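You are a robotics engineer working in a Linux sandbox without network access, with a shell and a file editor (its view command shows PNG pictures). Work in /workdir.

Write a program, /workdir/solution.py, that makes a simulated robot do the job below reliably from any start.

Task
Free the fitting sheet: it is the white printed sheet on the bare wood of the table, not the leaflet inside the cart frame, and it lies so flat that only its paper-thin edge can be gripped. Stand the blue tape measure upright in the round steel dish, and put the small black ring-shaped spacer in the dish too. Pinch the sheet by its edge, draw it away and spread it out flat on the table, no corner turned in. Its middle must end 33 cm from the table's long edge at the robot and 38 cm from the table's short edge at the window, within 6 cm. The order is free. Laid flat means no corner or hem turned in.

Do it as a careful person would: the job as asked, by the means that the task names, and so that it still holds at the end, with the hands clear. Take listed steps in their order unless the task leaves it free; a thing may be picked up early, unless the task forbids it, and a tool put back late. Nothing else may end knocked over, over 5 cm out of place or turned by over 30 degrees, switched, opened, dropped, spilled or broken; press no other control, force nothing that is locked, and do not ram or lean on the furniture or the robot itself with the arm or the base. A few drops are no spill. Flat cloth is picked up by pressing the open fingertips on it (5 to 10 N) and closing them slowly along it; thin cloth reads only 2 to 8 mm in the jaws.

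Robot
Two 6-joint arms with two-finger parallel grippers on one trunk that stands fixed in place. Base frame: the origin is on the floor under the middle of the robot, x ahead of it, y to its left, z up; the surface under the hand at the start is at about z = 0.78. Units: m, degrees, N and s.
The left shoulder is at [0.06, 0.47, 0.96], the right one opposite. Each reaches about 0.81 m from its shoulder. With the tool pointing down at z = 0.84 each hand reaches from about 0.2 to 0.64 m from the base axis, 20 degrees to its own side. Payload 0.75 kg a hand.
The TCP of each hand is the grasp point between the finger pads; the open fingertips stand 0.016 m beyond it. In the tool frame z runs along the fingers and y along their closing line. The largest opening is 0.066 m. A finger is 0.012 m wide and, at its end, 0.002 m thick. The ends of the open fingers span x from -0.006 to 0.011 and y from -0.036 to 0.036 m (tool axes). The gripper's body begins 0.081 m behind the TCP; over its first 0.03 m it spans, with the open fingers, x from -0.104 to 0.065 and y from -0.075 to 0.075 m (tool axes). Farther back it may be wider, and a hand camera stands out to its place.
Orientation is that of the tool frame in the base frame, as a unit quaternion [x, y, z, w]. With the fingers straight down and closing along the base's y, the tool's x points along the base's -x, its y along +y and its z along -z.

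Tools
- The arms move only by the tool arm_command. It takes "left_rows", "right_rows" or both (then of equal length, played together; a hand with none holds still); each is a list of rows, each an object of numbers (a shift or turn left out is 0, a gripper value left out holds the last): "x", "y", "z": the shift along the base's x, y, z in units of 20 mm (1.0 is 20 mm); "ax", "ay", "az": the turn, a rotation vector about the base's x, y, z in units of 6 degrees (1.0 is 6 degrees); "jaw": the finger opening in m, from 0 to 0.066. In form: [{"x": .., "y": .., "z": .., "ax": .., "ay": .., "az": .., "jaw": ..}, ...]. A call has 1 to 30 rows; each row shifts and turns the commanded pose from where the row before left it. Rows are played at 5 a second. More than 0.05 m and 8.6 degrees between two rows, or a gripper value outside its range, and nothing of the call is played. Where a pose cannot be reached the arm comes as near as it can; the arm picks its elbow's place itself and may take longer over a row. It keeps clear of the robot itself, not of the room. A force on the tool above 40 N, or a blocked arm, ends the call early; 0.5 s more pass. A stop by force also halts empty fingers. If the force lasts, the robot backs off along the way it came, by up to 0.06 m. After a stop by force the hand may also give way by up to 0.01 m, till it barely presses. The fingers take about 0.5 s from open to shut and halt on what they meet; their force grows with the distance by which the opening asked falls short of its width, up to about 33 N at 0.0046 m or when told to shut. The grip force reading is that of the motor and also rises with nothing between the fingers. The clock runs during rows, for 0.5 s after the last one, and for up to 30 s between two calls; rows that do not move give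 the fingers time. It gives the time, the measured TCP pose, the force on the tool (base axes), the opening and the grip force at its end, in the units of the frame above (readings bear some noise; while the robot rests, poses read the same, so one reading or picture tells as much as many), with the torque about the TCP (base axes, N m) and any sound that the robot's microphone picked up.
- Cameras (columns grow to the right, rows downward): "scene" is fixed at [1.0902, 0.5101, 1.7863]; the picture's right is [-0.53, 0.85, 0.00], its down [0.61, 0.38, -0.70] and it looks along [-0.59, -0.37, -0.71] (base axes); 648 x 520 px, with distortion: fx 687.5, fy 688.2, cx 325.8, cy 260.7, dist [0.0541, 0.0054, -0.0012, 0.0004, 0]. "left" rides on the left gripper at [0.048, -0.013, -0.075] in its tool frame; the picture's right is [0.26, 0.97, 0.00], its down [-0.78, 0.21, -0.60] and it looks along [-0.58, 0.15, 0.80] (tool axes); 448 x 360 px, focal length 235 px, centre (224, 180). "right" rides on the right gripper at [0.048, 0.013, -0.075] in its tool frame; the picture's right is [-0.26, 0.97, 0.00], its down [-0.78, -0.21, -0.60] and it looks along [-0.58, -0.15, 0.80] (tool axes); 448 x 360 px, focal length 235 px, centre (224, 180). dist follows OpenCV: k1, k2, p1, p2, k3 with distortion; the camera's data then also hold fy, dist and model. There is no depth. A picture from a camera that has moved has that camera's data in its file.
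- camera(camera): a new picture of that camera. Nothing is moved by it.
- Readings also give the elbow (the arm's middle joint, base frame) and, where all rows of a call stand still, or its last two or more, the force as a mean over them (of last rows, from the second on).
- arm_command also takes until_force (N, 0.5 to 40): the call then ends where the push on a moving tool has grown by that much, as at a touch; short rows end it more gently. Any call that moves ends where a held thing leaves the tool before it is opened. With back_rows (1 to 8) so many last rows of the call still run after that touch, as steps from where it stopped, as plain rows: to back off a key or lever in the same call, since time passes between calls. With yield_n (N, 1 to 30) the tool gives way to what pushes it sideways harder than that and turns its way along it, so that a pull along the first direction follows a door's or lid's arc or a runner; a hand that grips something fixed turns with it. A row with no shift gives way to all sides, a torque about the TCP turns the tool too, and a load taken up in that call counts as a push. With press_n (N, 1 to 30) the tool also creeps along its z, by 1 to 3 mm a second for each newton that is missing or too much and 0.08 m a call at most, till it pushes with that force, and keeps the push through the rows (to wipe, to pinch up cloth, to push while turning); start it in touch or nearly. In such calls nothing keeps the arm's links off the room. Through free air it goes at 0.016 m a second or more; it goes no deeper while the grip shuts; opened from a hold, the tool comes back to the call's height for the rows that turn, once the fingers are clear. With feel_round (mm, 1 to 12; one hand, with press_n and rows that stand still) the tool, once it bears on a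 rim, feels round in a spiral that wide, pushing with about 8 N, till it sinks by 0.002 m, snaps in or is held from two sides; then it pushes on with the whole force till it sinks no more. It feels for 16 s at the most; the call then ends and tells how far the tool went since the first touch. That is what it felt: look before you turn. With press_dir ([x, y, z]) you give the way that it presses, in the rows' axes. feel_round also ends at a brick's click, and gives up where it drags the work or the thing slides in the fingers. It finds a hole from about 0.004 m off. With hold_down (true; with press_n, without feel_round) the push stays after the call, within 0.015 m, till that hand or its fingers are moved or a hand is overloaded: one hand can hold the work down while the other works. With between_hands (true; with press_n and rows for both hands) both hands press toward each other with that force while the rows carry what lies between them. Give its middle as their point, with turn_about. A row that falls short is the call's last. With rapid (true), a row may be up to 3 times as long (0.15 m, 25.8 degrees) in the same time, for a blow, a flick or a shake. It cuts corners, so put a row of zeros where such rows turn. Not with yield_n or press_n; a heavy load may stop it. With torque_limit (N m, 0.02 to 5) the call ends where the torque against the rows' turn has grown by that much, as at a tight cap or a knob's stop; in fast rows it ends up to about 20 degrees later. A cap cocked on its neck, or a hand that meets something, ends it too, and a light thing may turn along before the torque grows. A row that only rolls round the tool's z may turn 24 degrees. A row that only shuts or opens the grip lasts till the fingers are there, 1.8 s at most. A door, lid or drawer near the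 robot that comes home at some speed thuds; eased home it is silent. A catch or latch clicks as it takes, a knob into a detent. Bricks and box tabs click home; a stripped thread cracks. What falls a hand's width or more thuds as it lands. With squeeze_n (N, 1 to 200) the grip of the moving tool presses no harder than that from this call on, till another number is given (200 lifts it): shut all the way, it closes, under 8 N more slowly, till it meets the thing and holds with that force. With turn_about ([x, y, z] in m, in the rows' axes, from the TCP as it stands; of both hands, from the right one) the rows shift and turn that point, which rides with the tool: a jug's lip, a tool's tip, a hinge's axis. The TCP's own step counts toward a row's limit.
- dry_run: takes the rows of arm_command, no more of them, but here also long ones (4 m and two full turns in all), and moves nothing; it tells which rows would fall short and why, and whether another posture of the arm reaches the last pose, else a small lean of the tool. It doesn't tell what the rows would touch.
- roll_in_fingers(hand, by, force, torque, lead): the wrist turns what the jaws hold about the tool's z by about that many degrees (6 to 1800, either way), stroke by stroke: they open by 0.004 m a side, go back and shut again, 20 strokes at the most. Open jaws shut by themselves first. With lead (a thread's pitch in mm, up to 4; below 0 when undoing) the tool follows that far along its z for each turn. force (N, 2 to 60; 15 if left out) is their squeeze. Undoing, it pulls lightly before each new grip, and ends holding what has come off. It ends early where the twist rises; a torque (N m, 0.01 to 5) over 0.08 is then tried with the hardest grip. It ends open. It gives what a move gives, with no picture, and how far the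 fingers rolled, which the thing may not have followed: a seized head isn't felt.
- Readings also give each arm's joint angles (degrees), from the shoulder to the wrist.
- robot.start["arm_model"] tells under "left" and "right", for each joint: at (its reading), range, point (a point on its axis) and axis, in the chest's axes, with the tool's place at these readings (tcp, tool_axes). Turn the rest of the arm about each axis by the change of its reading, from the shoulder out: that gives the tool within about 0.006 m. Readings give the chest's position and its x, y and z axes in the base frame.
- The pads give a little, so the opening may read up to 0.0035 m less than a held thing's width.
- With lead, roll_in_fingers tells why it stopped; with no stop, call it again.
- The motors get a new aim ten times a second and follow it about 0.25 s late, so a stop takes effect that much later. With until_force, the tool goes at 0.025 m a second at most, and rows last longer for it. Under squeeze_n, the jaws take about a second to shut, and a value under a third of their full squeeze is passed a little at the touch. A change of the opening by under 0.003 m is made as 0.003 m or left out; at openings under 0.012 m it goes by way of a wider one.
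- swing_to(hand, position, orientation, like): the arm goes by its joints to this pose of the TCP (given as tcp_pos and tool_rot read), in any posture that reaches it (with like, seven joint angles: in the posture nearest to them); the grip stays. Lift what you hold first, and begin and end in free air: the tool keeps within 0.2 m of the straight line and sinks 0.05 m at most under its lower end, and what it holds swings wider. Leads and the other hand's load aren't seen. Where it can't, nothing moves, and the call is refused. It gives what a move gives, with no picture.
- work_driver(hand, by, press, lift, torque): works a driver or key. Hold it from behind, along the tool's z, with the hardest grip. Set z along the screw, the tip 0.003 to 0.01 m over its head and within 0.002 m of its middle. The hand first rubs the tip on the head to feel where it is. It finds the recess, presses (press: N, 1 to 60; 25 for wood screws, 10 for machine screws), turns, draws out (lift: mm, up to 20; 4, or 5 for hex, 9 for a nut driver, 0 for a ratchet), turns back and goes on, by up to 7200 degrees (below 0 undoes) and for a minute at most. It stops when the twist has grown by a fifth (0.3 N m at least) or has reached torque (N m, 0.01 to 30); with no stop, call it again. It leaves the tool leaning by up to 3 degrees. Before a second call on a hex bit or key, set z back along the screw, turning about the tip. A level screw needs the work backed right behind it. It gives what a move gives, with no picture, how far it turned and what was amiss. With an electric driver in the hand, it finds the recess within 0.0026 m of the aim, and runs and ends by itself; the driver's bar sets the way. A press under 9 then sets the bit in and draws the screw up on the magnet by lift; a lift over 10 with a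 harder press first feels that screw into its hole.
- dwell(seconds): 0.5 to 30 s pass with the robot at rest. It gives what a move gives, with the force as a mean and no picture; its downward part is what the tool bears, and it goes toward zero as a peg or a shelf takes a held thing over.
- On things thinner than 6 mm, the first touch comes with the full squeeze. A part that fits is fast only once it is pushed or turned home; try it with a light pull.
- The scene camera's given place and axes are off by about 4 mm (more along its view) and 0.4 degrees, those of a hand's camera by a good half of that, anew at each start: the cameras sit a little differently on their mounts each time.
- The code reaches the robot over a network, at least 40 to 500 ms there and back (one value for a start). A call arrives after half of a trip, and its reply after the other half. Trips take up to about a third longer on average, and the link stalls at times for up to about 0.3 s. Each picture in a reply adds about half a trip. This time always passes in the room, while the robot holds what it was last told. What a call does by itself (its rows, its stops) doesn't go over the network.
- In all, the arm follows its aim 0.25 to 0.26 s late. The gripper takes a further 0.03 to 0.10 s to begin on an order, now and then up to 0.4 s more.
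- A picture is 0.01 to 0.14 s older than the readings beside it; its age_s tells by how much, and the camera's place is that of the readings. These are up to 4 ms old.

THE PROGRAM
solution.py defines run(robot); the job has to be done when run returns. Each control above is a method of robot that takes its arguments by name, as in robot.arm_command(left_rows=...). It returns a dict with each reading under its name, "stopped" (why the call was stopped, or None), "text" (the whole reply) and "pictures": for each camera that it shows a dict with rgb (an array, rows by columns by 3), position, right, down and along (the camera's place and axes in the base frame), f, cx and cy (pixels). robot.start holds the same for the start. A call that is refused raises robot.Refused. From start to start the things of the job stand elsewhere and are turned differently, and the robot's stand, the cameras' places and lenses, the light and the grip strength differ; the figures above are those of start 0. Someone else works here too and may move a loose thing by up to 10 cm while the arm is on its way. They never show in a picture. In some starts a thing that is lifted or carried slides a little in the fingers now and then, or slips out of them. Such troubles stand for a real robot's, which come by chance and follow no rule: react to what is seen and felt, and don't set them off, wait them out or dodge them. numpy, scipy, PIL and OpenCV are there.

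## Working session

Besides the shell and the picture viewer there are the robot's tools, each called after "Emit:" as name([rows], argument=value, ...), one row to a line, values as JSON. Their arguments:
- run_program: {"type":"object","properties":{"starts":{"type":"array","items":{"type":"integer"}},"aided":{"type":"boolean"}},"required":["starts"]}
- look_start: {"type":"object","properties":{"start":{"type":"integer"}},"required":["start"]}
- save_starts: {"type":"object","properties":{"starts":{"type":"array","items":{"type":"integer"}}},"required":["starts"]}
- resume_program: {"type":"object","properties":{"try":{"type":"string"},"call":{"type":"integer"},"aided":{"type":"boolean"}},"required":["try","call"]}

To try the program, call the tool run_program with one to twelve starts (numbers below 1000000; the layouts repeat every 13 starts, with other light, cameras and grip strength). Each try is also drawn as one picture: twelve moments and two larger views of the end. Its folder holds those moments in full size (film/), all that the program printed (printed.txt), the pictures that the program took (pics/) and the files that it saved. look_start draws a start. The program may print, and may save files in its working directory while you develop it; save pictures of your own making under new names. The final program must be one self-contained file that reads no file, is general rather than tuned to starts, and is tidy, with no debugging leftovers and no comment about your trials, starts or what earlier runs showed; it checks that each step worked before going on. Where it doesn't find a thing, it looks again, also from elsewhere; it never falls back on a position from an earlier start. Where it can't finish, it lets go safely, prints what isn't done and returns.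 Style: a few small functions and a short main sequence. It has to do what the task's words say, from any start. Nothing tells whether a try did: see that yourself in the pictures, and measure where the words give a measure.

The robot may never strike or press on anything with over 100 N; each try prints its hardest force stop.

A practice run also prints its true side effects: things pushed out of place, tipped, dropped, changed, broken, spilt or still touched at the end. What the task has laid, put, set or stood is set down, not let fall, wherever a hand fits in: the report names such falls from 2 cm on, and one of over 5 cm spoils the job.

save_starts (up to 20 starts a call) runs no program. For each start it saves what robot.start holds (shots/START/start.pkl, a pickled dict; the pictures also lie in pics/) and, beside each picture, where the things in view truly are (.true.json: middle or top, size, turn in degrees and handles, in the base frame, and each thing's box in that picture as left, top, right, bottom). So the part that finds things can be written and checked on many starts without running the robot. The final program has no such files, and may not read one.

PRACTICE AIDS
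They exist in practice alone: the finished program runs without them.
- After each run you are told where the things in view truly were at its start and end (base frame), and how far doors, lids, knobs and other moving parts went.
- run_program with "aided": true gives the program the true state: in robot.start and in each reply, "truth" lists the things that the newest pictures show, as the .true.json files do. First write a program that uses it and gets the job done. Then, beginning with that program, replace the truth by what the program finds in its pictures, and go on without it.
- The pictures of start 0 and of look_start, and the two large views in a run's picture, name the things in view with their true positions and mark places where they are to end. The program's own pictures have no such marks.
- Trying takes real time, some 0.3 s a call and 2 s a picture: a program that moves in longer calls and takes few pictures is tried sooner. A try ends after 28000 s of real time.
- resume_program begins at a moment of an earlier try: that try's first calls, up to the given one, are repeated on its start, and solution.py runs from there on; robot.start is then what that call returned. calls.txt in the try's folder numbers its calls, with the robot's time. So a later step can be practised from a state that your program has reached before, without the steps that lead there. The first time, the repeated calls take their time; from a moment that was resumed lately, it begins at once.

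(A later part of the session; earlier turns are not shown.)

```bash
cd /workdir && cat dev/build.sh && wc -l dev/main.py && sed -n 1,400p dev/main.py
```

```text
#!/bin/bash
cd /workdir; cat dev/main.py dev/suffix.py $@ > solution.py; python3 -c "import solution"
757 dev/main.py
"""Puts the tape measure and the spacer in the dish, then draws the fitting sheet to its place.

Things are found by matching their outlines in the pictures: roughly with the fixed camera, and
exactly with the camera of the hand that is about to touch them. Units: m and degrees, base frame.
"""
from collections import namedtuple
from itertools import islice

import cv2
import numpy as np
from scipy.spatial.transform import Rotation

TABLE, DISH_FLOOR, DISH_RIM = 0.78, 0.802, 0.83
SHEET_HALF = np.array([0.108, 0.142])
GOAL = np.array([0.33, -0.38, 0.0])  # the sheet's middle, from the table's corner at the robot and the window
TOLERANCE = 0.06
SHORT_OF_GOAL = np.array([-0.03, 0.012, 0.0])  # keeps the sheet off the cart parts and the cardboard
OVERHANG, SHEET_YAW, SHEET_DRAG_RADIUS = 0.023, 4.0, 0.096
PAD_MIDDLE, PAPER_IN_JAWS, DRAW_HEIGHT, DRAW_ROLL = 0.005, 0.0005, 0.048, -46.0
OPEN, REACH = 0.066, 0.565
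UP = np.array([0.0, 0.0, 1.0])
DOWN = Rotation.from_quat([0, 1, 0, 0])
FINGER = np.array([(0.012, -0.001, 0.018), (-0.002, -0.001, 0.018), (0.011, 0.005, 0.017), (0.02, -0.001, -0.05),
                   (-0.028, -0.001, -0.05), (0.028, 0.04, -0.04), (-0.02, 0.05, -0.05)])


# Geometry

def wrap(angle, period=360.0):
    return (angle + period / 2) % period - period / 2


def unit(heading):
    return np.array([np.cos(np.radians(heading)), np.sin(np.radians(heading)), 0.0])


def bearing(vector):
    return np.degrees(np.arctan2(vector[1], vector[0]))


def turned(points, yaw):
    return Rotation.from_euler("z", yaw, degrees=True).apply(points)


def at_height(point, z):
    return np.array([point[0], point[1], z])


def apart(a, b):
    return np.linalg.norm((a - b)[..., :2], axis=-1)


def normalised(vectors):
    return vectors / (np.linalg.norm(vectors, axis=-1, keepdims=True) + 1e-12)


def grid(centre, reach, step):
    counts = np.ceil(np.broadcast_to(reach, 2) / step - 1e-6)
    x, y = np.meshgrid(*(np.arange(-n, n + 1) * step for n in counts))
    return centre + np.stack([x.ravel(), y.ravel(), 0 * x.ravel()], 1)


def attitude(angles):
    """Tool orientation for (heading, forward lean, roll), counted from straight down."""
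    return Rotation.from_euler("ZYX", np.multiply(angles, [1, -1, 1]), degrees=True) * DOWN


# What things look like

# A part is a run of edges across which a mix of the log colours (cue) is higher inside than outside:
# the silhouette of a "solid", the same of either sign ("edge"), an open "line", or a line on a "face".
Part = namedtuple("Part", "points cue count kind")
Shape = namedtuple("Shape", "parts step turn enough slack", defaults=[0.0])
Match = namedtuple("Match", "pos yaw score")
Thing = namedtuple("Thing", "name far close in_dish width height grip_height clearance hover dish_offset dish_heading")
LIGHT, BLUE, STEEL, PAPER, WOOD = np.array([(1 / 3, 1 / 3, 1 / 3, 0), (-2.5, -1, 3.5, 0), (-2, 0, 2, 0),
                                            (-0.5, 0, 1.5, 1), (2, 0, -1.5, 0)])


def ring(radius, z):
    return np.array([radius * unit(a) + z * UP for a in range(0, 360, 15)])


def flat(*corners):
    return np.array([(x, y, 0.0) for x, y in corners])


def upright_arc(radius, y, z, angles):
    return np.array([(radius * c, y, z + radius * s) for c, s, _ in map(unit, angles)])


CASE = np.vstack([upright_arc(0.036, y, 0.03, range(0, 181, 15)) for y in (-0.014, 0.014)]
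                 + [upright_arc(0.0278, y, 0.0342, range(0, 360, 15)) for y in (-0.016, 0.016)]
                 + [flat(*((x, y) for x in (-0.036, 0.036) for y in (-0.014, 0.014)))])
PANELS = [Part(upright_arc(0.0278, 0.016 * side, 0.0342, middle + side * np.linspace(60, -60, 7)), BLUE, 14, "face")
          for side in (-1, 1) for middle in (0, 180)]
BUTTON = Part(np.array([(0.027 + 0.0065 * c, 0.005 * s, 0.058 - 0.0063 * c) for c, s, _ in map(unit, range(0, 361, 30))]),
              BLUE, 12, "face")
TUBE = np.vstack([ring(0.0116, 0), ring(0.0116, 0.022)])
DARK_TUBE = [Part(TUBE, -LIGHT, 24, "solid"), Part(ring(0.008, 0.022), -LIGHT, 8, "solid")]
SHEET = Shape([Part(flat(*(SHEET_HALF * [[1, 1], [-1, 1], [-1, -1], [1, -1]])), PAPER, 60, "solid")], 0.012, 5, 0.55)
SHEET_CORNER = Shape([Part(flat((0.055, 0), (0, 0), (0, -0.055)), PAPER, 40, "line")], 0.005, 7, 0.5)
TABLE_CORNER = Shape([Part(flat((0.15, 0), (0, 0), (0, -0.22)), WOOD, 60, "line")], 0.008, 4, 0.6)
DISH = Shape([Part(ring(0.074, 0.05), STEEL, 64, "solid"), Part(ring(0.074, 0.05), 2 * LIGHT, 32, "edge")], 0.005, 360, 0.45)
DISH_CLOSE = DISH._replace(slack=0.01)
TAPE = Thing("tape measure",
             far=Shape([Part(CASE, -LIGHT, 24, "solid"), Part(CASE, LIGHT, 24, "edge"), *PANELS, BUTTON], 0.005, 15, 0.5),
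             close=Shape([Part(CASE, LIGHT, 48, "edge"), *PANELS, BUTTON], 0.005, 15, 0.61, slack=0.016),
             in_dish=Shape(PANELS, 0.004, 12, 0.6),
             width=0.032, height=0.067, grip_height=0.042, clearance=0.032, hover=0.075, dish_offset=0.012, dish_heading=90)
SPACER = Thing("spacer",
               far=Shape(DARK_TUBE, 0.004, 360, 0.65),
               close=Shape(DARK_TUBE, 0.004, 360, 0.62, slack=0.016),
               in_dish=Shape([Part(TUBE, 2 * LIGHT, 20, "edge"), Part(ring(0.007, 0.022), -2 * LIGHT, 20, "solid")], 0.003, 360, 0.65),
               width=0.023, height=0.022, grip_height=0.028, clearance=0.02, hover=0.05, dish_offset=-0.033, dish_heading=0)


# Seeing

class View:
    """A picture together with its camera and the solids that hide parts of it."""

    def __init__(self, picture, hiding=()):
        self.picture = picture
        self.eye = np.array(picture["position"])
        self.axes = np.array([picture[k] for k in ("right", "down", "along")])
        self.free = np.ones(picture["rgb"].shape[:2], np.float32)
        for solid in hiding:
            cv2.fillConvexPoly(self.free, cv2.convexHull(np.int32(np.stack(self.project(solid), -1))), 0)

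    def project(self, points):
        x, y, depth = np.moveaxis((points - self.eye) @ self.axes.T, -1, 0)
        depth = np.maximum(depth, 0.005)
        x, y = np.clip(x / depth, -5, 5), np.clip(y / depth, -5, 5)
        k1, k2 = self.picture.get("dist", (0, 0))[:2]
        r2 = np.minimum(x * x + y * y, 1)
        gain, f = 1 + k1 * r2 + k2 * r2 * r2, self.picture["f"]
        return f * x * gain + self.picture["cx"], self.picture.get("fy", f) * y * gain + self.picture["cy"]

    def layers(self, sigma):
        """Blurred log colours and a fourth layer that spreads the highlights; NaN where something is in the way."""
        rgb = np.float32(self.picture["rgb"])
        layers = np.dstack([np.log(rgb + 8), -np.log(np.minimum(262 - rgb[..., 2], 50))])
        return np.where(self.free[..., None], cv2.GaussianBlur(layers, (0, 0), sigma), np.float32("nan"))

    def sample(self, layers, points):
        u, v = self.project(points)
        return cv2.remap(layers, np.float32(u), np.float32(v), cv2.INTER_LINEAR, borderValue=[np.nan] * 4)


def outline(shape, yaw, eye):
    """Probe points on the shape's edges as seen from eye: places, outward normals, cues, unsigned flags, weights."""
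    rows = []
    for part in shape.parts:
        path, weight = turned(part.points, yaw), 1.0
        look = normalised(path.mean(0) - eye)
        across = normalised(np.cross(look, [0.31, 0.47, 0.83]))
        seen = (path - eye) @ np.array([across, np.cross(across, look)]).T / ((path - eye) @ look)[:, None]
        if part.kind == "face":
            weight = np.clip(-2 * normalised(np.cross(*np.diff(path[:3], axis=0))) @ look - 0.3, 1e-3, 1)
        if part.kind in ("solid", "edge"):
            hull = cv2.convexHull(np.float32(seen), returnPoints=False)[:, 0]
            path, seen = path[np.r_[hull, hull[0]]], seen[np.r_[hull, hull[0]]]
            seen = seen @ np.linalg.cholesky(np.linalg.inv(np.cov(seen.T)))
        lengths = np.linalg.norm(np.diff(seen, axis=0), axis=1) + 1e-9
        ends = np.cumsum(lengths)
        along = (np.arange(part.count) + 0.5) / part.count * ends[-1]
        side = np.searchsorted(ends, along)
        sides = path[side + 1] - path[side]
        points = path[side + 1] - sides * ((ends[side] - along) / lengths[side])[:, None]
        extra = np.tile([*part.cue, part.kind == "edge", weight], (part.count, 1))
        rows.append(np.hstack([points, normalised(np.cross(points - eye, sides)), extra]))
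    return np.split(np.vstack(rows), [3, 6, 10, 11], axis=1)


def agreement(view, layers, shape, places, yaw, gap):
    """How well the picture shows the shape's edges at each of the places (at most 1)."""
    points, normals, cues, unsigned, weights = outline(shape, yaw, view.eye - places.mean(0))
    inner, outer = (view.sample(layers, places[:, None] + points + normals * g) for g in (-gap, gap))
    contrast = ((inner - outer) * cues).sum(-1)
    seen = np.isfinite(contrast) * weights[:, 0]
    contrast = np.nan_to_num(np.where(unsigned[:, 0] > 0, np.abs(contrast), contrast))
    return (seen * contrast / (np.abs(contrast) + 0.2)).sum(1) / (0.7 * seen.sum(1) + 0.3 * weights.sum())


def coarse_peaks(view, shape, places, yaws, distance):
    layers = view.layers(max(0.35 * shape.step * view.picture["f"] / distance, 0.6))
    scores = np.zeros((len(places), len(yaws)))
    tiles = np.unique(np.round((places - places.mean(0)) / (0.25 * distance)), axis=0, return_inverse=True)[1].ravel()
    for tile in range(tiles.max() + 1):
        for k, yaw in enumerate(yaws):
            scores[tiles == tile, k] = agreement(view, layers, shape, places[tiles == tile], yaw, shape.step)
    peaks = []
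    for index in np.argsort(-scores.ravel())[:400]:
        place, yaw = places[index // len(yaws)], yaws[index % len(yaws)]
        if all(apart(place, p.pos) > 2.5 * shape.step or abs(yaw - p.yaw) > 1.5 * shape.turn for p in peaks):
            peaks.append(Match(place, yaw, 0))
    return peaks[:10]


def best_match(view, shape, places, yaws):
    """A coarse sweep over the places and yaws, then ever finer steps round its peaks."""
    distance = np.linalg.norm(places.mean(0) - view.eye)
    pixel = distance / view.picture["f"]
    peaks = coarse_peaks(view, shape, places, yaws, distance)
    step, turn = shape.step, shape.turn
    while step > 0.0004:
        step, turn = step / 2, turn / 2
        gap = max(1.5 * step, 1.8 * pixel, shape.step / 3)
        layers = view.layers(0.35 * gap / pixel)
        for k, peak in enumerate(peaks):
            near = grid(peak.pos, 2 * step, step)
            if shape.slack:
                near = np.vstack([near + normalised(peak.pos - view.eye) * n * 4 * step for n in (0, -1, 1)])
                near = near[abs(near[:, 2] - places[0, 2]) < shape.slack]
            turns = peak.yaw + turn * (np.arange(-1, 2) if shape.turn < 360 else np.zeros(1))
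            scores = np.array([agreement(view, layers, shape, near, yaw, gap) for yaw in turns])
            row, column = np.unravel_index(scores.argmax(), scores.shape)
            peaks[k] = Match(near[column], turns[row], scores.max())
        peaks = sorted(peaks, key=lambda p: -p.score)[:max(len(peaks) // 2, 1)]
    return peaks[0]


def search(view, shape, centre, reach, yaw=0.0, swing=180.0, avoid=()):
    """The shape within reach of centre and swing of yaw, outside the (place, radius) discs to avoid, or None."""
    places = grid(centre, reach, shape.step)
    for place, radius in avoid:
        places = places[apart(places, place) > radius]
    steps = swing // shape.turn
    match = best_match(view, shape, places, yaw + shape.turn * np.arange(-steps, steps + 1))
    return match if match.score > shape.enough else None


# Moving

class Arm:
    def __init__(self, robot, side, readings):
        self.robot, self.side, self.readings = robot, side, readings
        sign = 1 if side == "left" else -1
        self.shoulder = np.array([0.06, 0.47 * sign, 0.96])
        self.rest = np.array([0.16, 0.19 * sign, 1.05]), (-70.0 * sign, 0, 0)
        self.ahead = -45.0 * sign
        self.home = [readings[side + key] for key in ("_tcp_pos", "_tool_rot", "_joint angles")]
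        self.shut = False

    @property
    def pos(self):
        return np.array(self.readings[self.side + "_tcp_pos"])

    @property
    def rotation(self):
        return Rotation.from_quat(self.readings[self.side + "_tool_rot"])

    @property
    def angles(self):
        return self.unwound((self.rotation * DOWN.inv()).as_euler("ZYX", degrees=True) * [1, -1, 1])

    @property
    def width(self):
        return self.readings[self.side + "_grip_width"]

    @property
    def holding(self):
        return self.shut and self.width > 0.012

    def unwound(self, angles):
        return np.array([self.ahead + wrap(angles[0] - self.ahead), angles[1], angles[2]])

    def reaches(self, pos, angles, limit=REACH):
        return np.linalg.norm(pos - 0.2 * attitude(angles).apply(UP) - self.shoulder) < limit

    def view(self):
        hiding = [self.pos + self.rotation.apply((FINGER + [0, self.width / 2, 0]) * [1, side, 1]) for side in (1, -1)]
        return View(self.robot.camera(camera=self.side)["pictures"][self.side], hiding)

    def play(self, rows, **options):
        self.shut = next((row["jaw"] == 0 for row in reversed(rows) if "jaw" in row), self.shut)
        self.readings.update(self.robot.arm_command(**{self.side + "_rows": rows}, **options))
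        return self.readings["stopped"]

    def rows(self, poses):
        """The rows that lead through the poses, each given as x, y, z, heading, lean and roll."""
        path = np.vstack([np.r_[self.pos, self.angles], poses])
        turns = (attitude(path[1:, 3:]) * attitude(path[:-1, 3:]).inv()).as_rotvec(degrees=True)
        steps = np.hstack([np.diff(path[:, :3], axis=0) / 0.02, turns / 6])
        return [dict(zip(("x", "y", "z", "ax", "ay", "az"), map(float, step))) for step in steps]

    def can_pass(self, poses):
        return "fall short" not in self.robot.dry_run(**{self.side + "_rows": self.rows(poses)})["text"]

    def glide(self, pos, angles, step):
        start, end = np.r_[self.pos, self.angles], np.r_[pos, self.unwound(angles)]
        count = max(np.linalg.norm(pos - self.pos) / step, np.linalg.norm(end[3:] - start[3:]) / 7)
        return self.play(self.rows(np.linspace(start, end, int(np.clip(np.ceil(count), 1, 30)) + 1)[1:]))

    def move(self, pos, angles=None, step=0.03, within=0.004, tries=4):
        """Goes to the pose, and again while the soft joints leave the hand off it; False if it was stopped."""
        angles = self.unwound(self.angles if angles is None else angles)
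        for _ in range(tries):
            if np.linalg.norm(pos - self.pos) < within and np.abs(angles - self.angles).max() < 500 * within:
                break
            if self.glide(pos, angles, step):
                return False
        return True

    def jaw(self, width):
        self.play([{"jaw": width}, {}])

    def press(self, newtons):
        """Creeps straight down till the hand, or what it holds, bears on something."""
        for _ in range(4):
            before = self.pos[2]
            if self.play([{"x": 0.0}] * 10, press_n=newtons, press_dir=[0, 0, -1]) or before - self.pos[2] < 0.02:
                break

    def rise(self):
        if self.pos[2] < TABLE + 0.13:
            self.move(at_height(self.pos, TABLE + 0.15), within=0.015)

    def cross(self, pos, angles, within):
        """Moves through free air; an arm that its posture holds back unwinds to the first one and tries again."""
        self.rise()
        self.move(pos, angles, step=0.04, within=within)
        if np.linalg.norm(pos - self.pos) > 0.06:
            position, orientation, like = self.home
            self.readings.update(self.robot.swing_to(hand=self.side, position=position, orientation=orientation, like=like))
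            self.move(pos, angles, step=0.04, within=within)

    def travel(self, pos, angles):
        self.cross(at_height(pos, max(pos[2], TABLE + 0.15)), angles, 0.02)
        self.move(pos, angles)

    def release(self, width=OPEN):
        self.jaw(width)
        self.move(self.pos - 0.06 * self.rotation.apply(UP), step=0.015, within=0.015, tries=2)

    def park(self):
        if np.linalg.norm(self.pos - self.rest[0]) > 0.04:
            self.cross(*self.rest, 0.03)


class Job:
    """The two arms, and where the sheet, the dish and the table's corner at the robot and the window were last seen."""

    def __init__(self, robot):
        self.robot = robot
        readings = dict(robot.start)
        self.arms = self.right, self.left = Arm(robot, "right", readings), Arm(robot, "left", readings)
        self.sheet = self.dish = self.corner = None

    def view(self):
        return View(self.robot.camera(camera="scene")["pictures"]["scene"])

    def other(self, arm):
        return self.left if arm is self.right else self.right

    def park(self):
        for arm in self.arms:
            arm.park()

    def look_around(self, centre):
        """Ever more pictures of a place: from the fixed camera, then from either hand."""
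        self.park()
        yield self.view()
        for arm in sorted(self.arms, key=lambda a: apart(a.shoulder, centre)):
            heading = bearing(centre - arm.shoulder)
            for back in (0.12, 0.02, 0.22):
                pose = at_height(centre - unit(heading) * back, TABLE + 0.22), (heading, 0, 0)
                if arm.reaches(*pose):
                    self.other(arm).park()
                    arm.jaw(OPEN)
                    arm.travel(*pose)
                    yield arm.view()

    def find(self, shape, centre, reach, **limits):
        matches = (search(view, shape, centre, reach, **limits) for view in self.look_around(centre))
        return next(filter(None, matches), None)


# The tape measure and the spacer

def sightings(job, thing):
    """Ever more places where the thing seems to stand: on the sheet, else round it."""
    for view in job.look_around(job.sheet.pos):
        for margin in (0.015, 0.11):
            match = search(view, thing.far, job.sheet.pos, SHEET_HALF + margin, avoid=[(job.dish.pos, 0.085)])
            if match:
                yield match


def grip_pose(arm, thing, match, lean):
    radial = bearing(match.pos - arm.shoulder)
    heading = radial + wrap(match.yaw - radial, 180) if thing is TAPE else radial
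    return match.pos + UP * thing.grip_height - unit(heading) * 0.002, np.array([heading, lean, 0])


def choose_grip(job, thing, match):
    """An arm and a lean that reach the thing; by preference the right arm, as only that one reaches the dish."""
    grips = [(job.right, 20), (job.right, 30), (job.left, 20), (job.left, 30), (job.left, 40), (job.right, 40)]
    return next(((arm, lean) for arm, lean in grips if arm.reaches(*grip_pose(arm, thing, match, lean))), None)
```

```bash
cd /workdir && sed -n 400,800p dev/main.py; cat dev/suffix.py
```

```text
    return next(((arm, lean) for arm, lean in grips if arm.reaches(*grip_pose(arm, thing, match, lean))), None)


def hover(arm, thing, match, lean):
    """Brings the open hand over the thing till its own camera agrees on where it stands."""
    arm.jaw(OPEN)
    for _ in range(4):
        pos, angles = grip_pose(arm, thing, match, lean)
        if not arm.reaches(pos, angles, REACH + 0.03):
            return None
        arm.travel(pos - attitude(angles).apply(UP) * thing.hover - unit(angles[0]) * thing.hover / 4, angles)
        before, match = match, search(arm.view(), thing.close, at_height(match.pos, TABLE), 0.05)
        if not match or apart(match.pos, before.pos) < 0.012 and abs(wrap(match.yaw - before.yaw, 180)) < 10:
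            return match
    return None


def grasp(arm, thing, match, lean):
    """Closes in on the thing, looking again at each step, and shuts the fingers on it."""
    for gap in thing.hover * np.array([0.7, 0.3, 0]):
        pos, angles = grip_pose(arm, thing, match, lean)
        if not arm.move(pos - attitude(angles).apply(UP) * gap, angles, step=0.01, within=0.003, tries=2):
            return False
        if gap:
            match = search(arm.view(), thing.close, match.pos, 0.01, match.yaw, 0) or match
    arm.jaw(0.0)
    return arm.holding and abs(arm.width - thing.width) < 0.008


def carry(arm, pos, angles):
    """Moves in short legs, and tells whether the thing is still in the fingers."""
    start, end = np.r_[arm.pos, arm.angles], np.r_[pos, arm.unwound(angles)]
    legs = int(np.ceil(max(apart(start, end) / 0.1, abs(end[3] - start[3]) / 60, 1)))
    for pose in np.linspace(start, end, legs + 1)[1:]:
        arm.move(pose[:3], pose[3:], step=0.02, within=0.006, tries=3)
        if not arm.holding:
            return False
    return True


def set_down(arm, thing, pos, angles):
    """Feels for the ground over the last stretch, since the thing may have slid in the fingers."""
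    arm.move(at_height(pos, arm.pos[2]), angles, within=0.003)
    arm.move(pos + UP * thing.clearance, angles, step=0.01, within=0.003, tries=2)
    arm.press(3)


def pass_on(job, arm, thing, lean, others, drift):
    """Stands the held thing on a free spot of the sheet near the right arm; drift is this hand's own offset."""
    def merit(spot):
        room = min([0.075] + [apart(spot, place) for _, place in others])
        return arm.reaches(*pose_at(spot)) + room - 0.1 * apart(spot, job.right.shoulder)

    def pose_at(spot):
        return grip_pose(arm, thing, Match(spot + drift, bearing(spot - job.right.shoulder), 0), lean)

    pos, angles = pose_at(max(grid(job.sheet.pos, SHEET_HALF - 0.045, 0.01), key=merit))
    pos[2] = arm.pos[2]
    way = np.linspace(arm.pos, pos, 20)
    lift = UP * (thing.clearance + max([0.01] + [other.height for other, place in others if apart(way, place).min() < 0.07]))
    if carry(arm, arm.pos + lift, arm.angles) and carry(arm, pos + lift, angles):
        set_down(arm, thing, pos, angles)


def place_in_dish(dish, thing):
    return dish.pos + [thing.dish_offset, 0, DISH_FLOOR - TABLE]


def drift_at_dish(job, thing):
    """Where the right hand, turned as it will set the thing down, sees the dish, less where the fixed camera does."""
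    arm, heading = job.right, thing.dish_heading
    arm.jaw(OPEN)
    arm.travel(at_height(job.dish.pos - unit(heading) * 0.06, TABLE + 0.135), (heading, 20, 0))
    close = search(arm.view(), DISH_CLOSE, job.dish.pos, 0.04)
    far = search(job.view(), DISH, job.dish.pos, 0.02)
    return at_height(close.pos - far.pos, 0) if close and far else np.zeros(3)


def put_in_dish(job, thing, lean, drift):
    """Takes the thing in the right hand over the rim, makes sure that the dish is still there and sets it down."""
    arm, angles = job.right, (thing.dish_heading, lean, 0)
    grip_height = arm.pos[2] - TABLE
    high = DISH_RIM + thing.clearance + grip_height
    if not carry(arm, at_height(arm.pos, high), arm.angles):
        return False
    for _ in range(3):
        if not carry(arm, at_height(place_in_dish(job.dish, thing) + drift, high), angles):
            return False
        before, job.dish = job.dish, search(job.view(), DISH, job.dish.pos, 0.12) or job.dish
        if apart(job.dish.pos, before.pos) < 0.015:
            break
    set_down(arm, thing, place_in_dish(job.dish, thing) + drift + UP * grip_height, angles)
    return arm.holding


def seen_in_dish(job, thing):
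    arm = job.right
    arm.jaw(OPEN)
    for heading, back in ((0, 0.025), (25, 0.005)):
        arm.travel(at_height(job.dish.pos - unit(heading) * back, TABLE + 0.155), (heading, 0, 0))
        view = arm.view()
        dish = search(view, DISH_CLOSE, job.dish.pos, 0.04)
        if dish and search(view, thing.in_dish, place_in_dish(dish, thing), 0.016, thing.dish_heading, 24):
            return True
    return False


def approach(job, thing):
    """Brings a hand over the thing: the arm, its lean, the place that it sees and the place first seen."""
    for sighting in sightings(job, thing):
        grip = choose_grip(job, thing, sighting)
        if grip:
            arm, lean = grip
            job.other(arm).park()
            match = hover(arm, thing, sighting, lean)
            if match:
                return arm, lean, match, sighting
    return None


def stow(job, thing, waiting):
    """Brings the thing into the dish, starting anew after every mishap; tells whether it is off the table."""
    drift = drift_at_dish(job, thing)
    for _ in range(8):
        job.dish = job.find(DISH, job.dish.pos, 0.12) or job.dish
        job.sheet = search(job.view(), SHEET, job.sheet.pos, 0.12, job.sheet.yaw, 30) or job.sheet
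        others = [(other, match.pos) for other in waiting for match in islice(sightings(job, other), 1)]
        found = approach(job, thing)
        if not found:
            return True
        arm, lean, match, sighting = found
        held, placed = grasp(arm, thing, match, lean), False
        if held and arm is job.right and lean <= 30:
            placed = put_in_dish(job, thing, lean, drift)
        elif held:
            pass_on(job, arm, thing, lean, others, np.clip(match.pos - sighting.pos, -0.02, 0.02))
        arm.release(thing.width + 0.022)
        if placed and seen_in_dish(job, thing):
            return True
    return False


# The sheet

def near_corner(sheet):
    """The sheet's corner towards the robot and the window."""
    return sheet.pos + turned([-SHEET_HALF[0], SHEET_HALF[1], 0], sheet.yaw)


def survey(job):
    """Finds the sheet, and measures from its corner to the table's within one picture of the left hand."""
    job.park()
    seen = search(job.view(), SHEET, job.sheet.pos, 0.2, swing=90)
    guess = seen or job.sheet
    middle, heading = (near_corner(guess) + job.corner) / 2, bearing(job.corner - near_corner(guess)) - 90
    job.left.jaw(OPEN)
    for ahead, height in ((0.05, 0.23), (0.02, 0.28), (0.09, 0.28)):
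        job.left.travel(middle + unit(heading) * ahead + UP * height, (heading, -20, 0))
        view = job.left.view()
        paper = search(view, SHEET_CORNER, near_corner(guess), 0.06, guess.yaw, 21)
        table = search(view, TABLE_CORNER, job.corner, np.array([0.1, 0.14]), 0, 16)
        if paper and table:
            yaw = paper.yaw - table.yaw
            job.sheet = seen or Match(paper.pos + turned([SHEET_HALF[0], -SHEET_HALF[1], 0], yaw), yaw, 0)
            job.corner = near_corner(job.sheet) + turned(table.pos - paper.pos, -table.yaw)
            return True
    return False


def drag_stroke(arm, sheet, target, edge):
    """From where to where a fingertip over the table drags the sheet so that it both shifts and turns to the target."""
    spots = grid(np.zeros(3), SHEET_HALF - 0.055, 0.01)
    levers = turned(spots, sheet.yaw)
    starts, ends = sheet.pos + levers, target.pos + turned(spots, target.yaw)
    turns = np.degrees(np.cross(levers, ends - starts)[:, 2] / (SHEET_DRAG_RADIUS ** 2 + (levers ** 2).sum(1)))
    possible = [min(a[0], b[0]) > edge + 0.043 and arm.reaches(a + UP * 0.02, (0, 0, 0)) for a, b in zip(starts, ends)]
    pulling = levers @ normalised(target.pos - sheet.pos)
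    best = np.argmax(1000 * np.array(possible) - abs(sheet.yaw + turns - target.yaw) + 30 * pulling)
    return starts[best], ends[best]


def slide_sheet(arm, sheet, target, edge):
    """Presses the shut fingertips on the sheet and slides it to the target."""
    start, end = drag_stroke(arm, sheet, target, edge)
    turn = np.clip(target.yaw - sheet.yaw, -30, 30)
    arm.jaw(0.0)
    arm.travel(start + UP * 0.03, (-90 - turn / 2, 0, 0))
    arm.press(5)
    end += arm.pos - start
    for _ in range(4):
        rest = np.clip(end - arm.pos, -0.16, 0.16)
        if apart(end, arm.pos) < 0.005:
            break
        count = int(max(np.abs(rest).max() / 0.006, abs(turn) / 2)) + 1
        row = dict(x=float(rest[0] / count / 0.02), y=float(rest[1] / count / 0.02), az=float(turn / count / 6))
        arm.play([row] * count + [{"x": 0.0}], press_n=5)
        turn = 0
    arm.move(at_height(arm.pos, TABLE + 0.06), within=0.01, tries=2)


def bring_to_edge(job):
    """Slides the sheet till its near corner stands out over the table's edge, in line with the goal."""
    for _ in range(8):
        if not survey(job):
            return False
        target = Match(job.corner + [SHEET_HALF[0] - OVERHANG, GOAL[1], 0], SHEET_YAW, 0)
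        off = near_corner(job.sheet) - near_corner(target)
        if -0.015 < off[0] < 0.009 and abs(off[1]) < 0.025 and -7 < job.sheet.yaw - SHEET_YAW < 10:
            return True
        if apart(job.sheet.pos, target.pos) < 0.025:  # too short a stroke to steer by, so it takes a run-up
            target = target._replace(pos=target.pos + [0.055, 0, 0])
        slide_sheet(job.left, job.sheet, target, job.corner[0])
        job.sheet = target
    return False


def off_pad_middle(arm):
    """How far across the lower finger's pad (tool x) the paper's corner rests from its middle."""
    view = View(arm.view().picture)
    across, along = np.meshgrid(np.arange(-0.02, 0.025, 0.0005), np.arange(0.014, -0.02, -0.0005))
    pad = np.stack([across, np.full_like(across, arm.width / 2), along], -1)
    white = view.sample(view.layers(0.7), arm.pos + pad @ arm.rotation.as_matrix().T)[..., :3] @ PAPER[:3]
    seed = white[0].argmax()
    patches = cv2.connectedComponents(np.uint8(white > white[0, seed] - 0.7))[1]
    return across.flat[np.argmax((patches == patches[0, seed]) * (1 + across - along))] - PAD_MIDDLE


def centre_on_pad(arm):
    """Steps sideways till the corner rests on the middle of the pad; False if it is not on the pad at all."""
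    for _ in range(3):
        off = off_pad_middle(arm)
        if not 0.002 <= abs(off) < 0.0135:
            break
        arm.glide(arm.pos + arm.rotation.apply([np.clip(off, -0.006, 0.006), 0, 0]), arm.angles, 0.002)
    return abs(off) < 0.0135


def scoop_poses(corner, heading):
    """The open hand's way down beside the corner, and then under it with the lower finger."""
    angles = (heading, 0, -32)
    tool = attitude(angles)
    tips = [corner + turned([PAD_MIDDLE, gap, 0], heading) + tool.apply(UP) * depth
            for gap, depth in ((0.004, -0.014), (0.012, 0.019), (0.0, 0.019))]
    return np.array([np.r_[tip - tool.apply([0, 0.03, 0.016]), angles] for tip in tips])


def scoop_corner(arm, sheet, nearer):
    """Brings the lower finger under the overhanging corner, as slantwise as the robot's own stand lets the hand."""
    corner = Match(near_corner(sheet) + UP * 0.001, sheet.yaw, 0)
    arm.jaw(0.06)
    pose = scoop_poses(corner.pos + [0.005, 0, 0.02], sheet.yaw + 24)[0]
    arm.travel(pose[:3], pose[3:])
    for stage in range(3):
        corner = search(arm.view(), SHEET_CORNER, corner.pos, 0.04, corner.yaw, 14)
        if not corner:
            return False
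        if stage == 0:
            headings = sheet.yaw + np.arange(28, 10, -4)
            heading = next((h for h in headings if arm.can_pass(scoop_poses(corner.pos - [0.005, 0, 0], h))), headings[-1])
        pose = scoop_poses(corner.pos + unit(heading - 90) * nearer, heading)[stage]
        arm.move(pose[:3], pose[3:], step=0.008, within=0.0015)
    return np.linalg.norm(arm.pos - pose[:3]) < 0.006


def pinch_corner(arm):
    """Shuts the hand on the corner's two faces, rising so that the paper bends up along the lower finger."""
    for width, rise in ((0.045, 0.01), (0.028, 0.018), (0.014, 0.012), (0.0, 0.004)):
        widths = np.linspace(arm.width, width, max(int((arm.width - width) / 0.0035), 1) + 1)[1:]
        if arm.play([{"jaw": float(w), "z": rise / len(widths) / 0.02} for w in widths] + [{}]):
            arm.jaw(width)
        if width > 0.02 and not centre_on_pad(arm):
            return False
    return arm.width > PAPER_IN_JAWS


def draw_sheet(job, aim):
    """Leads the pinched sheet to the aim, low over the table, steering by the fixed camera."""
    arm, sheet = job.left, job.sheet
    angles, height = arm.angles, TABLE + DRAW_HEIGHT
    for share in (0.1, 0.25, 0.33, 0.5, 1.0):
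        sheet = search(job.view(), SHEET, sheet.pos, 0.06, sheet.yaw, 20) or sheet
        turn = np.clip(SHEET_YAW - sheet.yaw, -8, 8)
        centre = arm.pos + turned(sheet.pos - arm.pos, turn)
        shift = (aim - centre) * [share, 0.7, 0]
        angles += [turn, 0, max(DRAW_ROLL - angles[2], -6)]
        arm.move(at_height(arm.pos + shift, height), angles, step=0.012, within=0.005, tries=2)
        sheet = Match(at_height(centre + shift, TABLE), sheet.yaw + turn, 0)
        if arm.width < PAPER_IN_JAWS:
            break
    job.sheet = sheet


def let_sheet_go(arm):
    """Opens the hand slowly and draws it off the corner."""
    arm.play([{"jaw": float(w)} for w in np.linspace(0.012, 0.045, 8)] + [{}])
    arm.move(arm.pos + 0.035 * unit(arm.angles[0] + 90) + 0.015 * UP, step=0.006, within=0.008, tries=2)


def lies_flat(job):
    """Whether all four corners show where those of the spread sheet belong."""
    sheet = job.sheet
    corners = [(sheet.pos + turned([*SHEET_HALF * signs, 0], sheet.yaw), sheet.yaw + 90 * k)
               for k, signs in enumerate(([-1, 1], [-1, -1], [1, -1], [1, 1]))]
    return all(job.find(SHEET_CORNER, pos, 0.005 if sheet.score else 0.04, yaw=yaw, swing=7) for pos, yaw in corners)


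def lay_sheet(job):
    """Slides a corner of the sheet over the table's edge, pinches it and draws the sheet to its place."""
    for nearer in (0.001, 0.004, 0.006, -0.001) * 2:
        if not bring_to_edge(job):
            return False
        goal = job.corner + GOAL
        if scoop_corner(job.left, job.sheet, nearer) and pinch_corner(job.left):
            draw_sheet(job, goal + SHORT_OF_GOAL)
        let_sheet_go(job.left)
        job.park()
        job.sheet = search(job.view(), SHEET, job.sheet.pos, 0.15, swing=45) or job.sheet
        if apart(job.sheet.pos, goal) < TOLERANCE - 0.01:
            return lies_flat(job)
    return False


def let_go(arm):
    """Sets down whatever the hand still holds, and takes the hand away."""
    if arm.holding:
        arm.press(3)
        arm.release()
    arm.park()


def work(job, to_do):
    front = np.array([0.47, 0.0, TABLE])
    job.sheet = job.find(SHEET, front + [0, 0.15, 0], np.array([0.17, 0.25]), swing=30)
    job.dish = job.find(DISH, front - [0, 0.1, 0], np.array([0.2, 0.25]))
    if not (job.sheet and job.dish):
        return
    job.corner = near_corner(job.sheet) + [0, 0.24, 0]
    seen = {thing.name: next(sightings(job, thing), job.sheet) for thing in (TAPE, SPACER)}
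    things = sorted((TAPE, SPACER), key=lambda thing: apart(seen[thing.name].pos, job.right.shoulder))
    cleared = all([stow(job, thing, things[k + 1:]) for k, thing in enumerate(things)])
    for thing in things:
        if seen_in_dish(job, thing):
            del to_do[thing.name]
    if cleared and lay_sheet(job):
        del to_do["sheet"]


def run(robot):
    job = Job(robot)
    to_do = {TAPE.name: "standing in the dish", SPACER.name: "in the dish", "sheet": "flat at its place"}
    try:
        work(job, to_do)
    except robot.Refused as refusal:
        print("A move was refused:", refusal)
    for arm in job.arms:
        let_go(arm)
    for name, state in to_do.items():
        print(f"Not done: the {name} is not seen {state}.")


# ---- development logging ----
import pickle as _pk, sys as _sys
_L = dict(views=[], finds=[], events=[], calls=[]); _S = {'truth': {}, 'robot': None, 'rd': {}}
_NAMES = {id(v): k for k, v in list(globals().items()) if isinstance(v, Shape)}
for _t in [v for v in list(globals().values()) if isinstance(v, Thing)]:
    _NAMES[id(_t.far)] = _t.name; _NAMES[id(_t.close)] = _t.name + '@close'; _NAMES[id(_t.in_dish)] = _t.name + '@dish'
class _Robot:
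    def __init__(s, r): s._r = r
    def __getattr__(s, k):
        f = getattr(s._r, k)
        if k in ('start', 'Refused'): return f
        def g(**a):
            r = f(**a); _S['n'] = _S.get('n', 0) + 1
            for t in r.get('truth') or []: _S['truth'][t['name']] = t
            _S['rd'].update({q: v for q, v in r.items() if q.startswith(('left', 'right', 'time'))})
            _L['calls'].append(dict(n=_S['n'], k=k, rd=dict(_S['rd']), truth={q: _S['truth'].get(q) for q in ('tape measure', 'wheel spacer', 'wheel fitting sheet', 'steel parts dish')}, rows=a, by=[_sys._getframe(i).f_code.co_name for i in range(1, 5)]))
            if r.get('stopped'): _ev('STOP', r['stopped'][:150], *[r[q] for q in r if q.endswith(('contact_force','torque','tcp_pos')) and q.split('_')[0]+'_rows' in a])
            return r
        return g
def _ev(*a): _L['events'].append((_S.get('n', 0), _S['rd'].get('time', 0), *a))
_vi = View.__init__
def _view(s, picture, hiding=()):
    _vi(s, picture, hiding); s.index = len(_L['views'])
    _L['views'].append(dict(picture=picture, hiding=list(hiding), truth=dict(_S['truth']), rd=dict(_S['rd']), call=_S.get('n', 0), by=_sys._getframe(2).f_code.co_name))
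View.__init__ = _view
_bm = best_match
def best_match(view, shape, places, yaws):
    m = _bm(view, shape, places, yaws); name = _NAMES.get(id(shape), '?')
    _L['finds'].append((view.index, name, tuple(m), places.mean(0)))
    _ev('see', view.index, name, np.round(m.pos[:3 if shape.slack else 2], 3).tolist(), round(float(m.yaw)), round(float(m.score), 2), '' if m.score > shape.enough else 'NO')
    return m
def _trace(name):
    f = globals()[name]
    def g(*a, **k):
        _ev('>' + name, *[x.side if isinstance(x, Arm) else x.name for x in a if isinstance(x, (Arm, Thing))])
        r = f(*a, **k); arm = next((x for x in a if isinstance(x, Arm)), None)
        _ev('<' + name, np.round(r, 3).tolist() if isinstance(r, np.ndarray) else bool(r) if r is not None else None, *([np.round(arm.pos, 3).tolist(), arm.width] if arm else []))
        return r
    globals()[name] = g
for _n in 'stow hover grasp set_down pass_on put_in_dish seen_in_dish survey scoop_corner slide_sheet pinch_corner draw_sheet lies_flat bring_to_edge stand_up drift_at_dish'.split():
    if _n in globals(): _trace(_n)
_run = run
def run(robot):
    try: (globals().get('_test') or _run)(_Robot(robot))
    finally:
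        _pk.dump(_L, open('log.pkl', 'wb'))
        open('events.txt', 'w').write('\n'.join('%d %.0f ' % e[:2] + ' '.join(map(str, e[2:])) for e in _L['events']) + '\n')
        print(' '.join(e[2][1:4] + {True: '+', False: '-', None: ''}.get(e[3] if not isinstance(e[3], list) else True) for e in _L['events'] if e[2][0] == '<'), 'stops', sum(e[2] == 'STOP' for e in _L['events']))
```

```bash
cd /workdir && cat dev/lost.py && python3 dev/lost.py $(ls -d runs/0[5-7]*) 2>&1 | tail -40; cat dev/sm.py
```

```text
import sys; sys.path.insert(0,'/workdir/dev')
from lg import *
ims=[]
for r in sys.argv[1:]:
    L=log(r); C=[c for c in L['calls'] if c['k']=='arm_command']
    for i,c in enumerate(C):
        if c['by'][1:3]!=['jaw','grasp']: continue
        side='left' if 'left_rows' in c['rows'] else 'right'; w=c['rd'][side+'_grip_width']; nm='tape measure' if w>.027 else 'wheel spacer'
        j=i+1
        while j<len(C) and any(b in('carry','set_down','press') for b in C[j]['by']): j+=1
        e=C[j-1]; p=np.array(c['rd'][side+'_tcp_pos']); t=c['truth'][nm]; we=e['rd'][side+'_grip_width']; lost='press' not in e['by']
        print(r[9:],c['n'],side[0],nm[:1],'z%.0f w%.1f F%.0f'%((p[2]-.78)*1000,w*1000,c['rd'][side+'_grasp_force']),'tilt',t['tilt'],('LOST after %d: %s w%.1f F%.0f lift %.0f -> %s tilt %s'%(j-1-i,e['by'][3],we*1000,e['rd'][side+'_grasp_force'],(e['rd'][side+'_tcp_pos'][2]-p[2])*1000,np.round((np.array(e['truth'][nm]['centre'])-t['centre'])*1000),e['truth'][nm]['tilt'])) if lost else '',end='\n' if lost else ' | ')
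Traceback (most recent call last):
  File "/workdir/dev/lost.py", line 5, in <module>
    L=log(r); C=[c for c in L['calls'] if c['k']=='arm_command']
  File "/workdir/dev/lg.py", line 9, in log
    def log(run): return pickle.load(open(f'/workdir/runs/{run}/log.pkl','rb'))
                                     ~~~~^^^^^^^^^^^^^^^^^^^^^^^^^^^^^^^^^^^^^
FileNotFoundError: [Errno 2] No such file or directory: '/workdir/runs/runs/052_start1/log.pkl'
import sys; sys.path.insert(0,'/workdir/dev')
from lg import *
for r in sys.argv[1:]:
    L=log(r); T=L['calls'][-1]['truth']; t=T['wheel fitting sheet']; C=np.array(t['own_corners']); d=np.array(T['steel parts dish']['centre'])
    s=round((L['calls'][8]['truth']['wheel fitting sheet']['centre'][1]-.135)/.05)*.05
    print(r,'sheet off %.0f yaw %.0f z%s top %.0f'%(np.hypot(t['centre'][0]-.61,t['centre'][1]-.14-s)*1000,M.bearing(C[0]-C[3]),((C[:,2]-.78)*1000).round().astype(int).tolist(),(t['top_z']-.78)*1000),
      *[(n[:1],((np.array(T[n]['centre'])-d)[:2]*1000).round().astype(int).tolist(),T[n]['tilt']) for n in ('tape measure','wheel spacer')])
```

```bash
cd /workdir && for r in $(ls runs | grep -E '^0(6|7)'); do [ -f runs/$r/log.pkl ] && python3 dev/lost.py $r 2>/dev/null; done | tr '|' '\n' | awk '/LOST/{print} !/LOST/ && NF{n++} END{print n, "ok grasps"}'
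```

```text
 110 155 r w z25 w0.0 F25 tilt 0 LOST after 0: g w0.0 F25 lift 0 -> [0. 0. 0.] tilt 0
 111 62 r w z25 w0.0 F25 tilt 0 LOST after 0: g w0.0 F25 lift 0 -> [0. 0. 0.] tilt 0
111 86 r w z25 w0.0 F26 tilt 0 LOST after 0: g w0.0 F26 lift 0 -> [0. 0. 0.] tilt 0
111 111 r w z25 w0.0 F25 tilt 0 LOST after 0: g w0.0 F25 lift 0 -> [0. 0. 0.] tilt 0
 111 173 r w z24 w0.0 F26 tilt 0 LOST after 0: g w0.0 F26 lift 0 -> [0. 0. 0.] tilt 0
111 198 r w z26 w0.0 F24 tilt 0 LOST after 0: g w0.0 F24 lift 0 -> [0. 0. 0.] tilt 0
111 223 r w z25 w0.0 F26 tilt 0 LOST after 0: g w0.0 F26 lift 0 -> [0. 0. 0.] tilt 0
111 247 l t z46 w32.0 F33 tilt 0 LOST after 2: carry w0.0 F26 lift 45 -> [1. 1. 0.] tilt 1
 111 307 r t z46 w31.6 F33 tilt 0 LOST after 1: carry w0.0 F26 lift 58 -> [-55.  -8. -18.] tilt 90
111 361 l w z46 w0.0 F25 tilt 0 LOST after 0: g w0.0 F25 lift 0 -> [0. 0. 0.] tilt 0
111 403 l w z45 w0.0 F26 tilt 0 LOST after 0: g w0.0 F26 lift 0 -> [0. 0. 0.] tilt 0
111 455 l w z46 w0.0 F23 tilt 0 LOST after 0: g w0.0 F23 lift 0 -> [0. 0. 0.] tilt 0
111 502 l w z44 w0.0 F26 tilt 0 LOST after 0: g w0.0 F26 lift 0 -> [0. 0. 0.] tilt 0
111 643 l w z46 w0.0 F26 tilt 0 LOST after 0: g w0.0 F26 lift 0 -> [0. 0. 0.] tilt 0
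 114 103 l w z92 w0.0 F24 tilt 0 LOST after 0: g w0.0 F24 lift 0 -> [0. 0. 0.] tilt 0
 111 59 r w z15 w23.0 F33 tilt 1 LOST after 2: carry w23.0 F0 lift 78 -> [-1.  2. 78.] tilt 2
 111 130 l t z48 w31.6 F33 tilt 1 LOST after 5: carry w0.0 F26 lift 44 -> [-35. -46.   0.] tilt 1
 111 196 r t z38 w31.8 F33 tilt 0 LOST after 2: carry w0.0 F24 lift 87 -> [-14. -17.   0.] tilt 1
 113 90 l t z46 w31.7 F33 tilt 1 LOST after 5: carry w0.0 F25 lift 42 -> [  5. -62.   0.] tilt 0
 114 160 l t z41 w32.2 F30 tilt 0 LOST after 3: carry w0.0 F23 lift 43 -> [  1. -44.   0.] tilt 1
 114 214 r t z43 w31.7 F30 tilt 1 LOST after 2: carry w0.0 F22 lift 56 -> [-6. -9.  0.] tilt 1
 116 65 r t z47 w31.6 F32 tilt 1 LOST after 2: carry w0.0 F26 lift 55 -> [ -1. -11.   0.] tilt 1
116 91 r t z46 w31.9 F33 tilt 1 LOST after 2: carry w32.8 F0 lift 80 -> [ 7. -4.  3.] tilt 4
 116 194 r w z25 w22.6 F33 tilt 1 LOST after 6: carry w22.3 F0 lift 73 -> [  -1. -157.   76.] tilt 3
 1001 69 l w z45 w0.0 F24 tilt 0 LOST after 0: g w0.0 F24 lift 0 -> [0. 0. 0.] tilt 0
1001 187 l w z40 w0.0 F24 tilt 0 LOST after 0: g w0.0 F24 lift 0 -> [0. 0. 0.] tilt 0
1001 453 l w z45 w0.0 F25 tilt 0 LOST after 0: g w0.0 F25 lift 0 -> [0. 0. 0.] tilt 0
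112 ok grasps
```

```bash
cd /workdir && cat dev/t32.py; python3 dev/t32.py $(ls runs | grep -E '^07[2-7]') 2>&1 | tail -30 | cut -c1-900
```

```text
import sys,os,collections; sys.path.insert(0,'/workdir/dev')
from lg import *
T=collections.defaultdict(list)
for r in sys.argv[1:]:
    L=log(r)
    if len(L['calls'])<100: continue
    for k,n,m,*_ in L['finds']:
        e=L['views'][k]; nm={'tape':'tape measure','spac':'wheel spacer'}.get(n[:4])
        if not nm or nm not in e['truth']: continue
        t=e['truth'][nm]; ok=M.apart(np.array(t['centre']),m[0])<.035 and t['tilt']<20
        T[n,e['by'],'S' if 'dist' in e['picture'] else 'H',bool(ok)].append(m[2])
    last={}
    for c in L['calls']:
        for nm,t in c['truth'].items():
            if not t: continue
            p=np.array(t['centre'])
            if nm in last and M.apart(p,last[nm])>.015 and min(M.apart(p,np.array(c['rd'].get(s+'_tcp_pos',[9,9,9])))+max(0,c['rd'].get(s+'_tcp_pos',[9,9,9])[2]-.9)*3 for s in('left','right'))>(.1 if 'sheet' not in nm else .25): print('moved',r,c['n'],nm,last[nm],p,c['by'][1:4])
            last[nm]=p
for k in sorted(T): v=np.sort(T[k]); print(k,len(v),(v[:5] if k[3] else v[-5:]).round(2))
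moved 077_start1001 582 tape measure [0.481 0.011 0.796] [0.461 0.05  0.796] ['slide_sheet', 'g', 'bring_to_edge']
moved 077_start1001 629 tape measure [0.457 0.046 0.797] [0.375 0.068 0.797] ['slide_sheet', 'g', 'bring_to_edge']
moved 077_start1001 684 wheel fitting sheet [0.26  0.161 0.771] [0.093 0.273 0.078] ['glide', 'move', 'rise']
moved 077_start1001 685 wheel fitting sheet [0.093 0.273 0.078] [0.087 0.256 0.041] ['glide', 'move', 'cross']
('spacer', 'look_around', 'S', True) 57 [0.78 0.78 0.83 0.83 0.83]
('spacer@close', 'grasp', 'H', True) 60 [0.72 0.73 0.77 0.78 0.79]
('spacer@close', 'hover', 'H', True) 38 [0.74 0.75 0.8  0.8  0.81]
('spacer@dish', 'seen_in_dish', 'H', False) 3 [0.59 0.61 0.65]
('spacer@dish', 'seen_in_dish', 'H', True) 37 [0.64 0.7  0.71 0.74 0.75]
('tape measure', 'look_around', 'H', False) 28 [0.58 0.6  0.6  0.61 0.62]
('tape measure', 'look_around', 'S', False) 10 [0.6  0.61 0.61 0.62 0.62]
('tape measure', 'look_around', 'S', True) 74 [0.59 0.62 0.62 0.62 0.63]
('tape measure@close', 'grasp', 'H', False) 9 [0.63 0.64 0.65 0.66 0.66]
('tape measure@close', 'grasp', 'H', True) 69 [0.69 0.7  0.71 0.71 0.72]
('tape measure@close', 'hover', 'H', False) 55 [0.64 0.64 0.65 0.65 0.65]
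('tape measure@close', 'hover', 'H', True) 53 [0.7  0.72 0.73 0.74 0.74]
('tape measure@dish', 'seen_in_dish', 'H', False) 2 [0.38 0.41]
('tape measure@dish', 'seen_in_dish', 'H', True) 36 [0.67 0.72 0.72 0.88 0.88]
```

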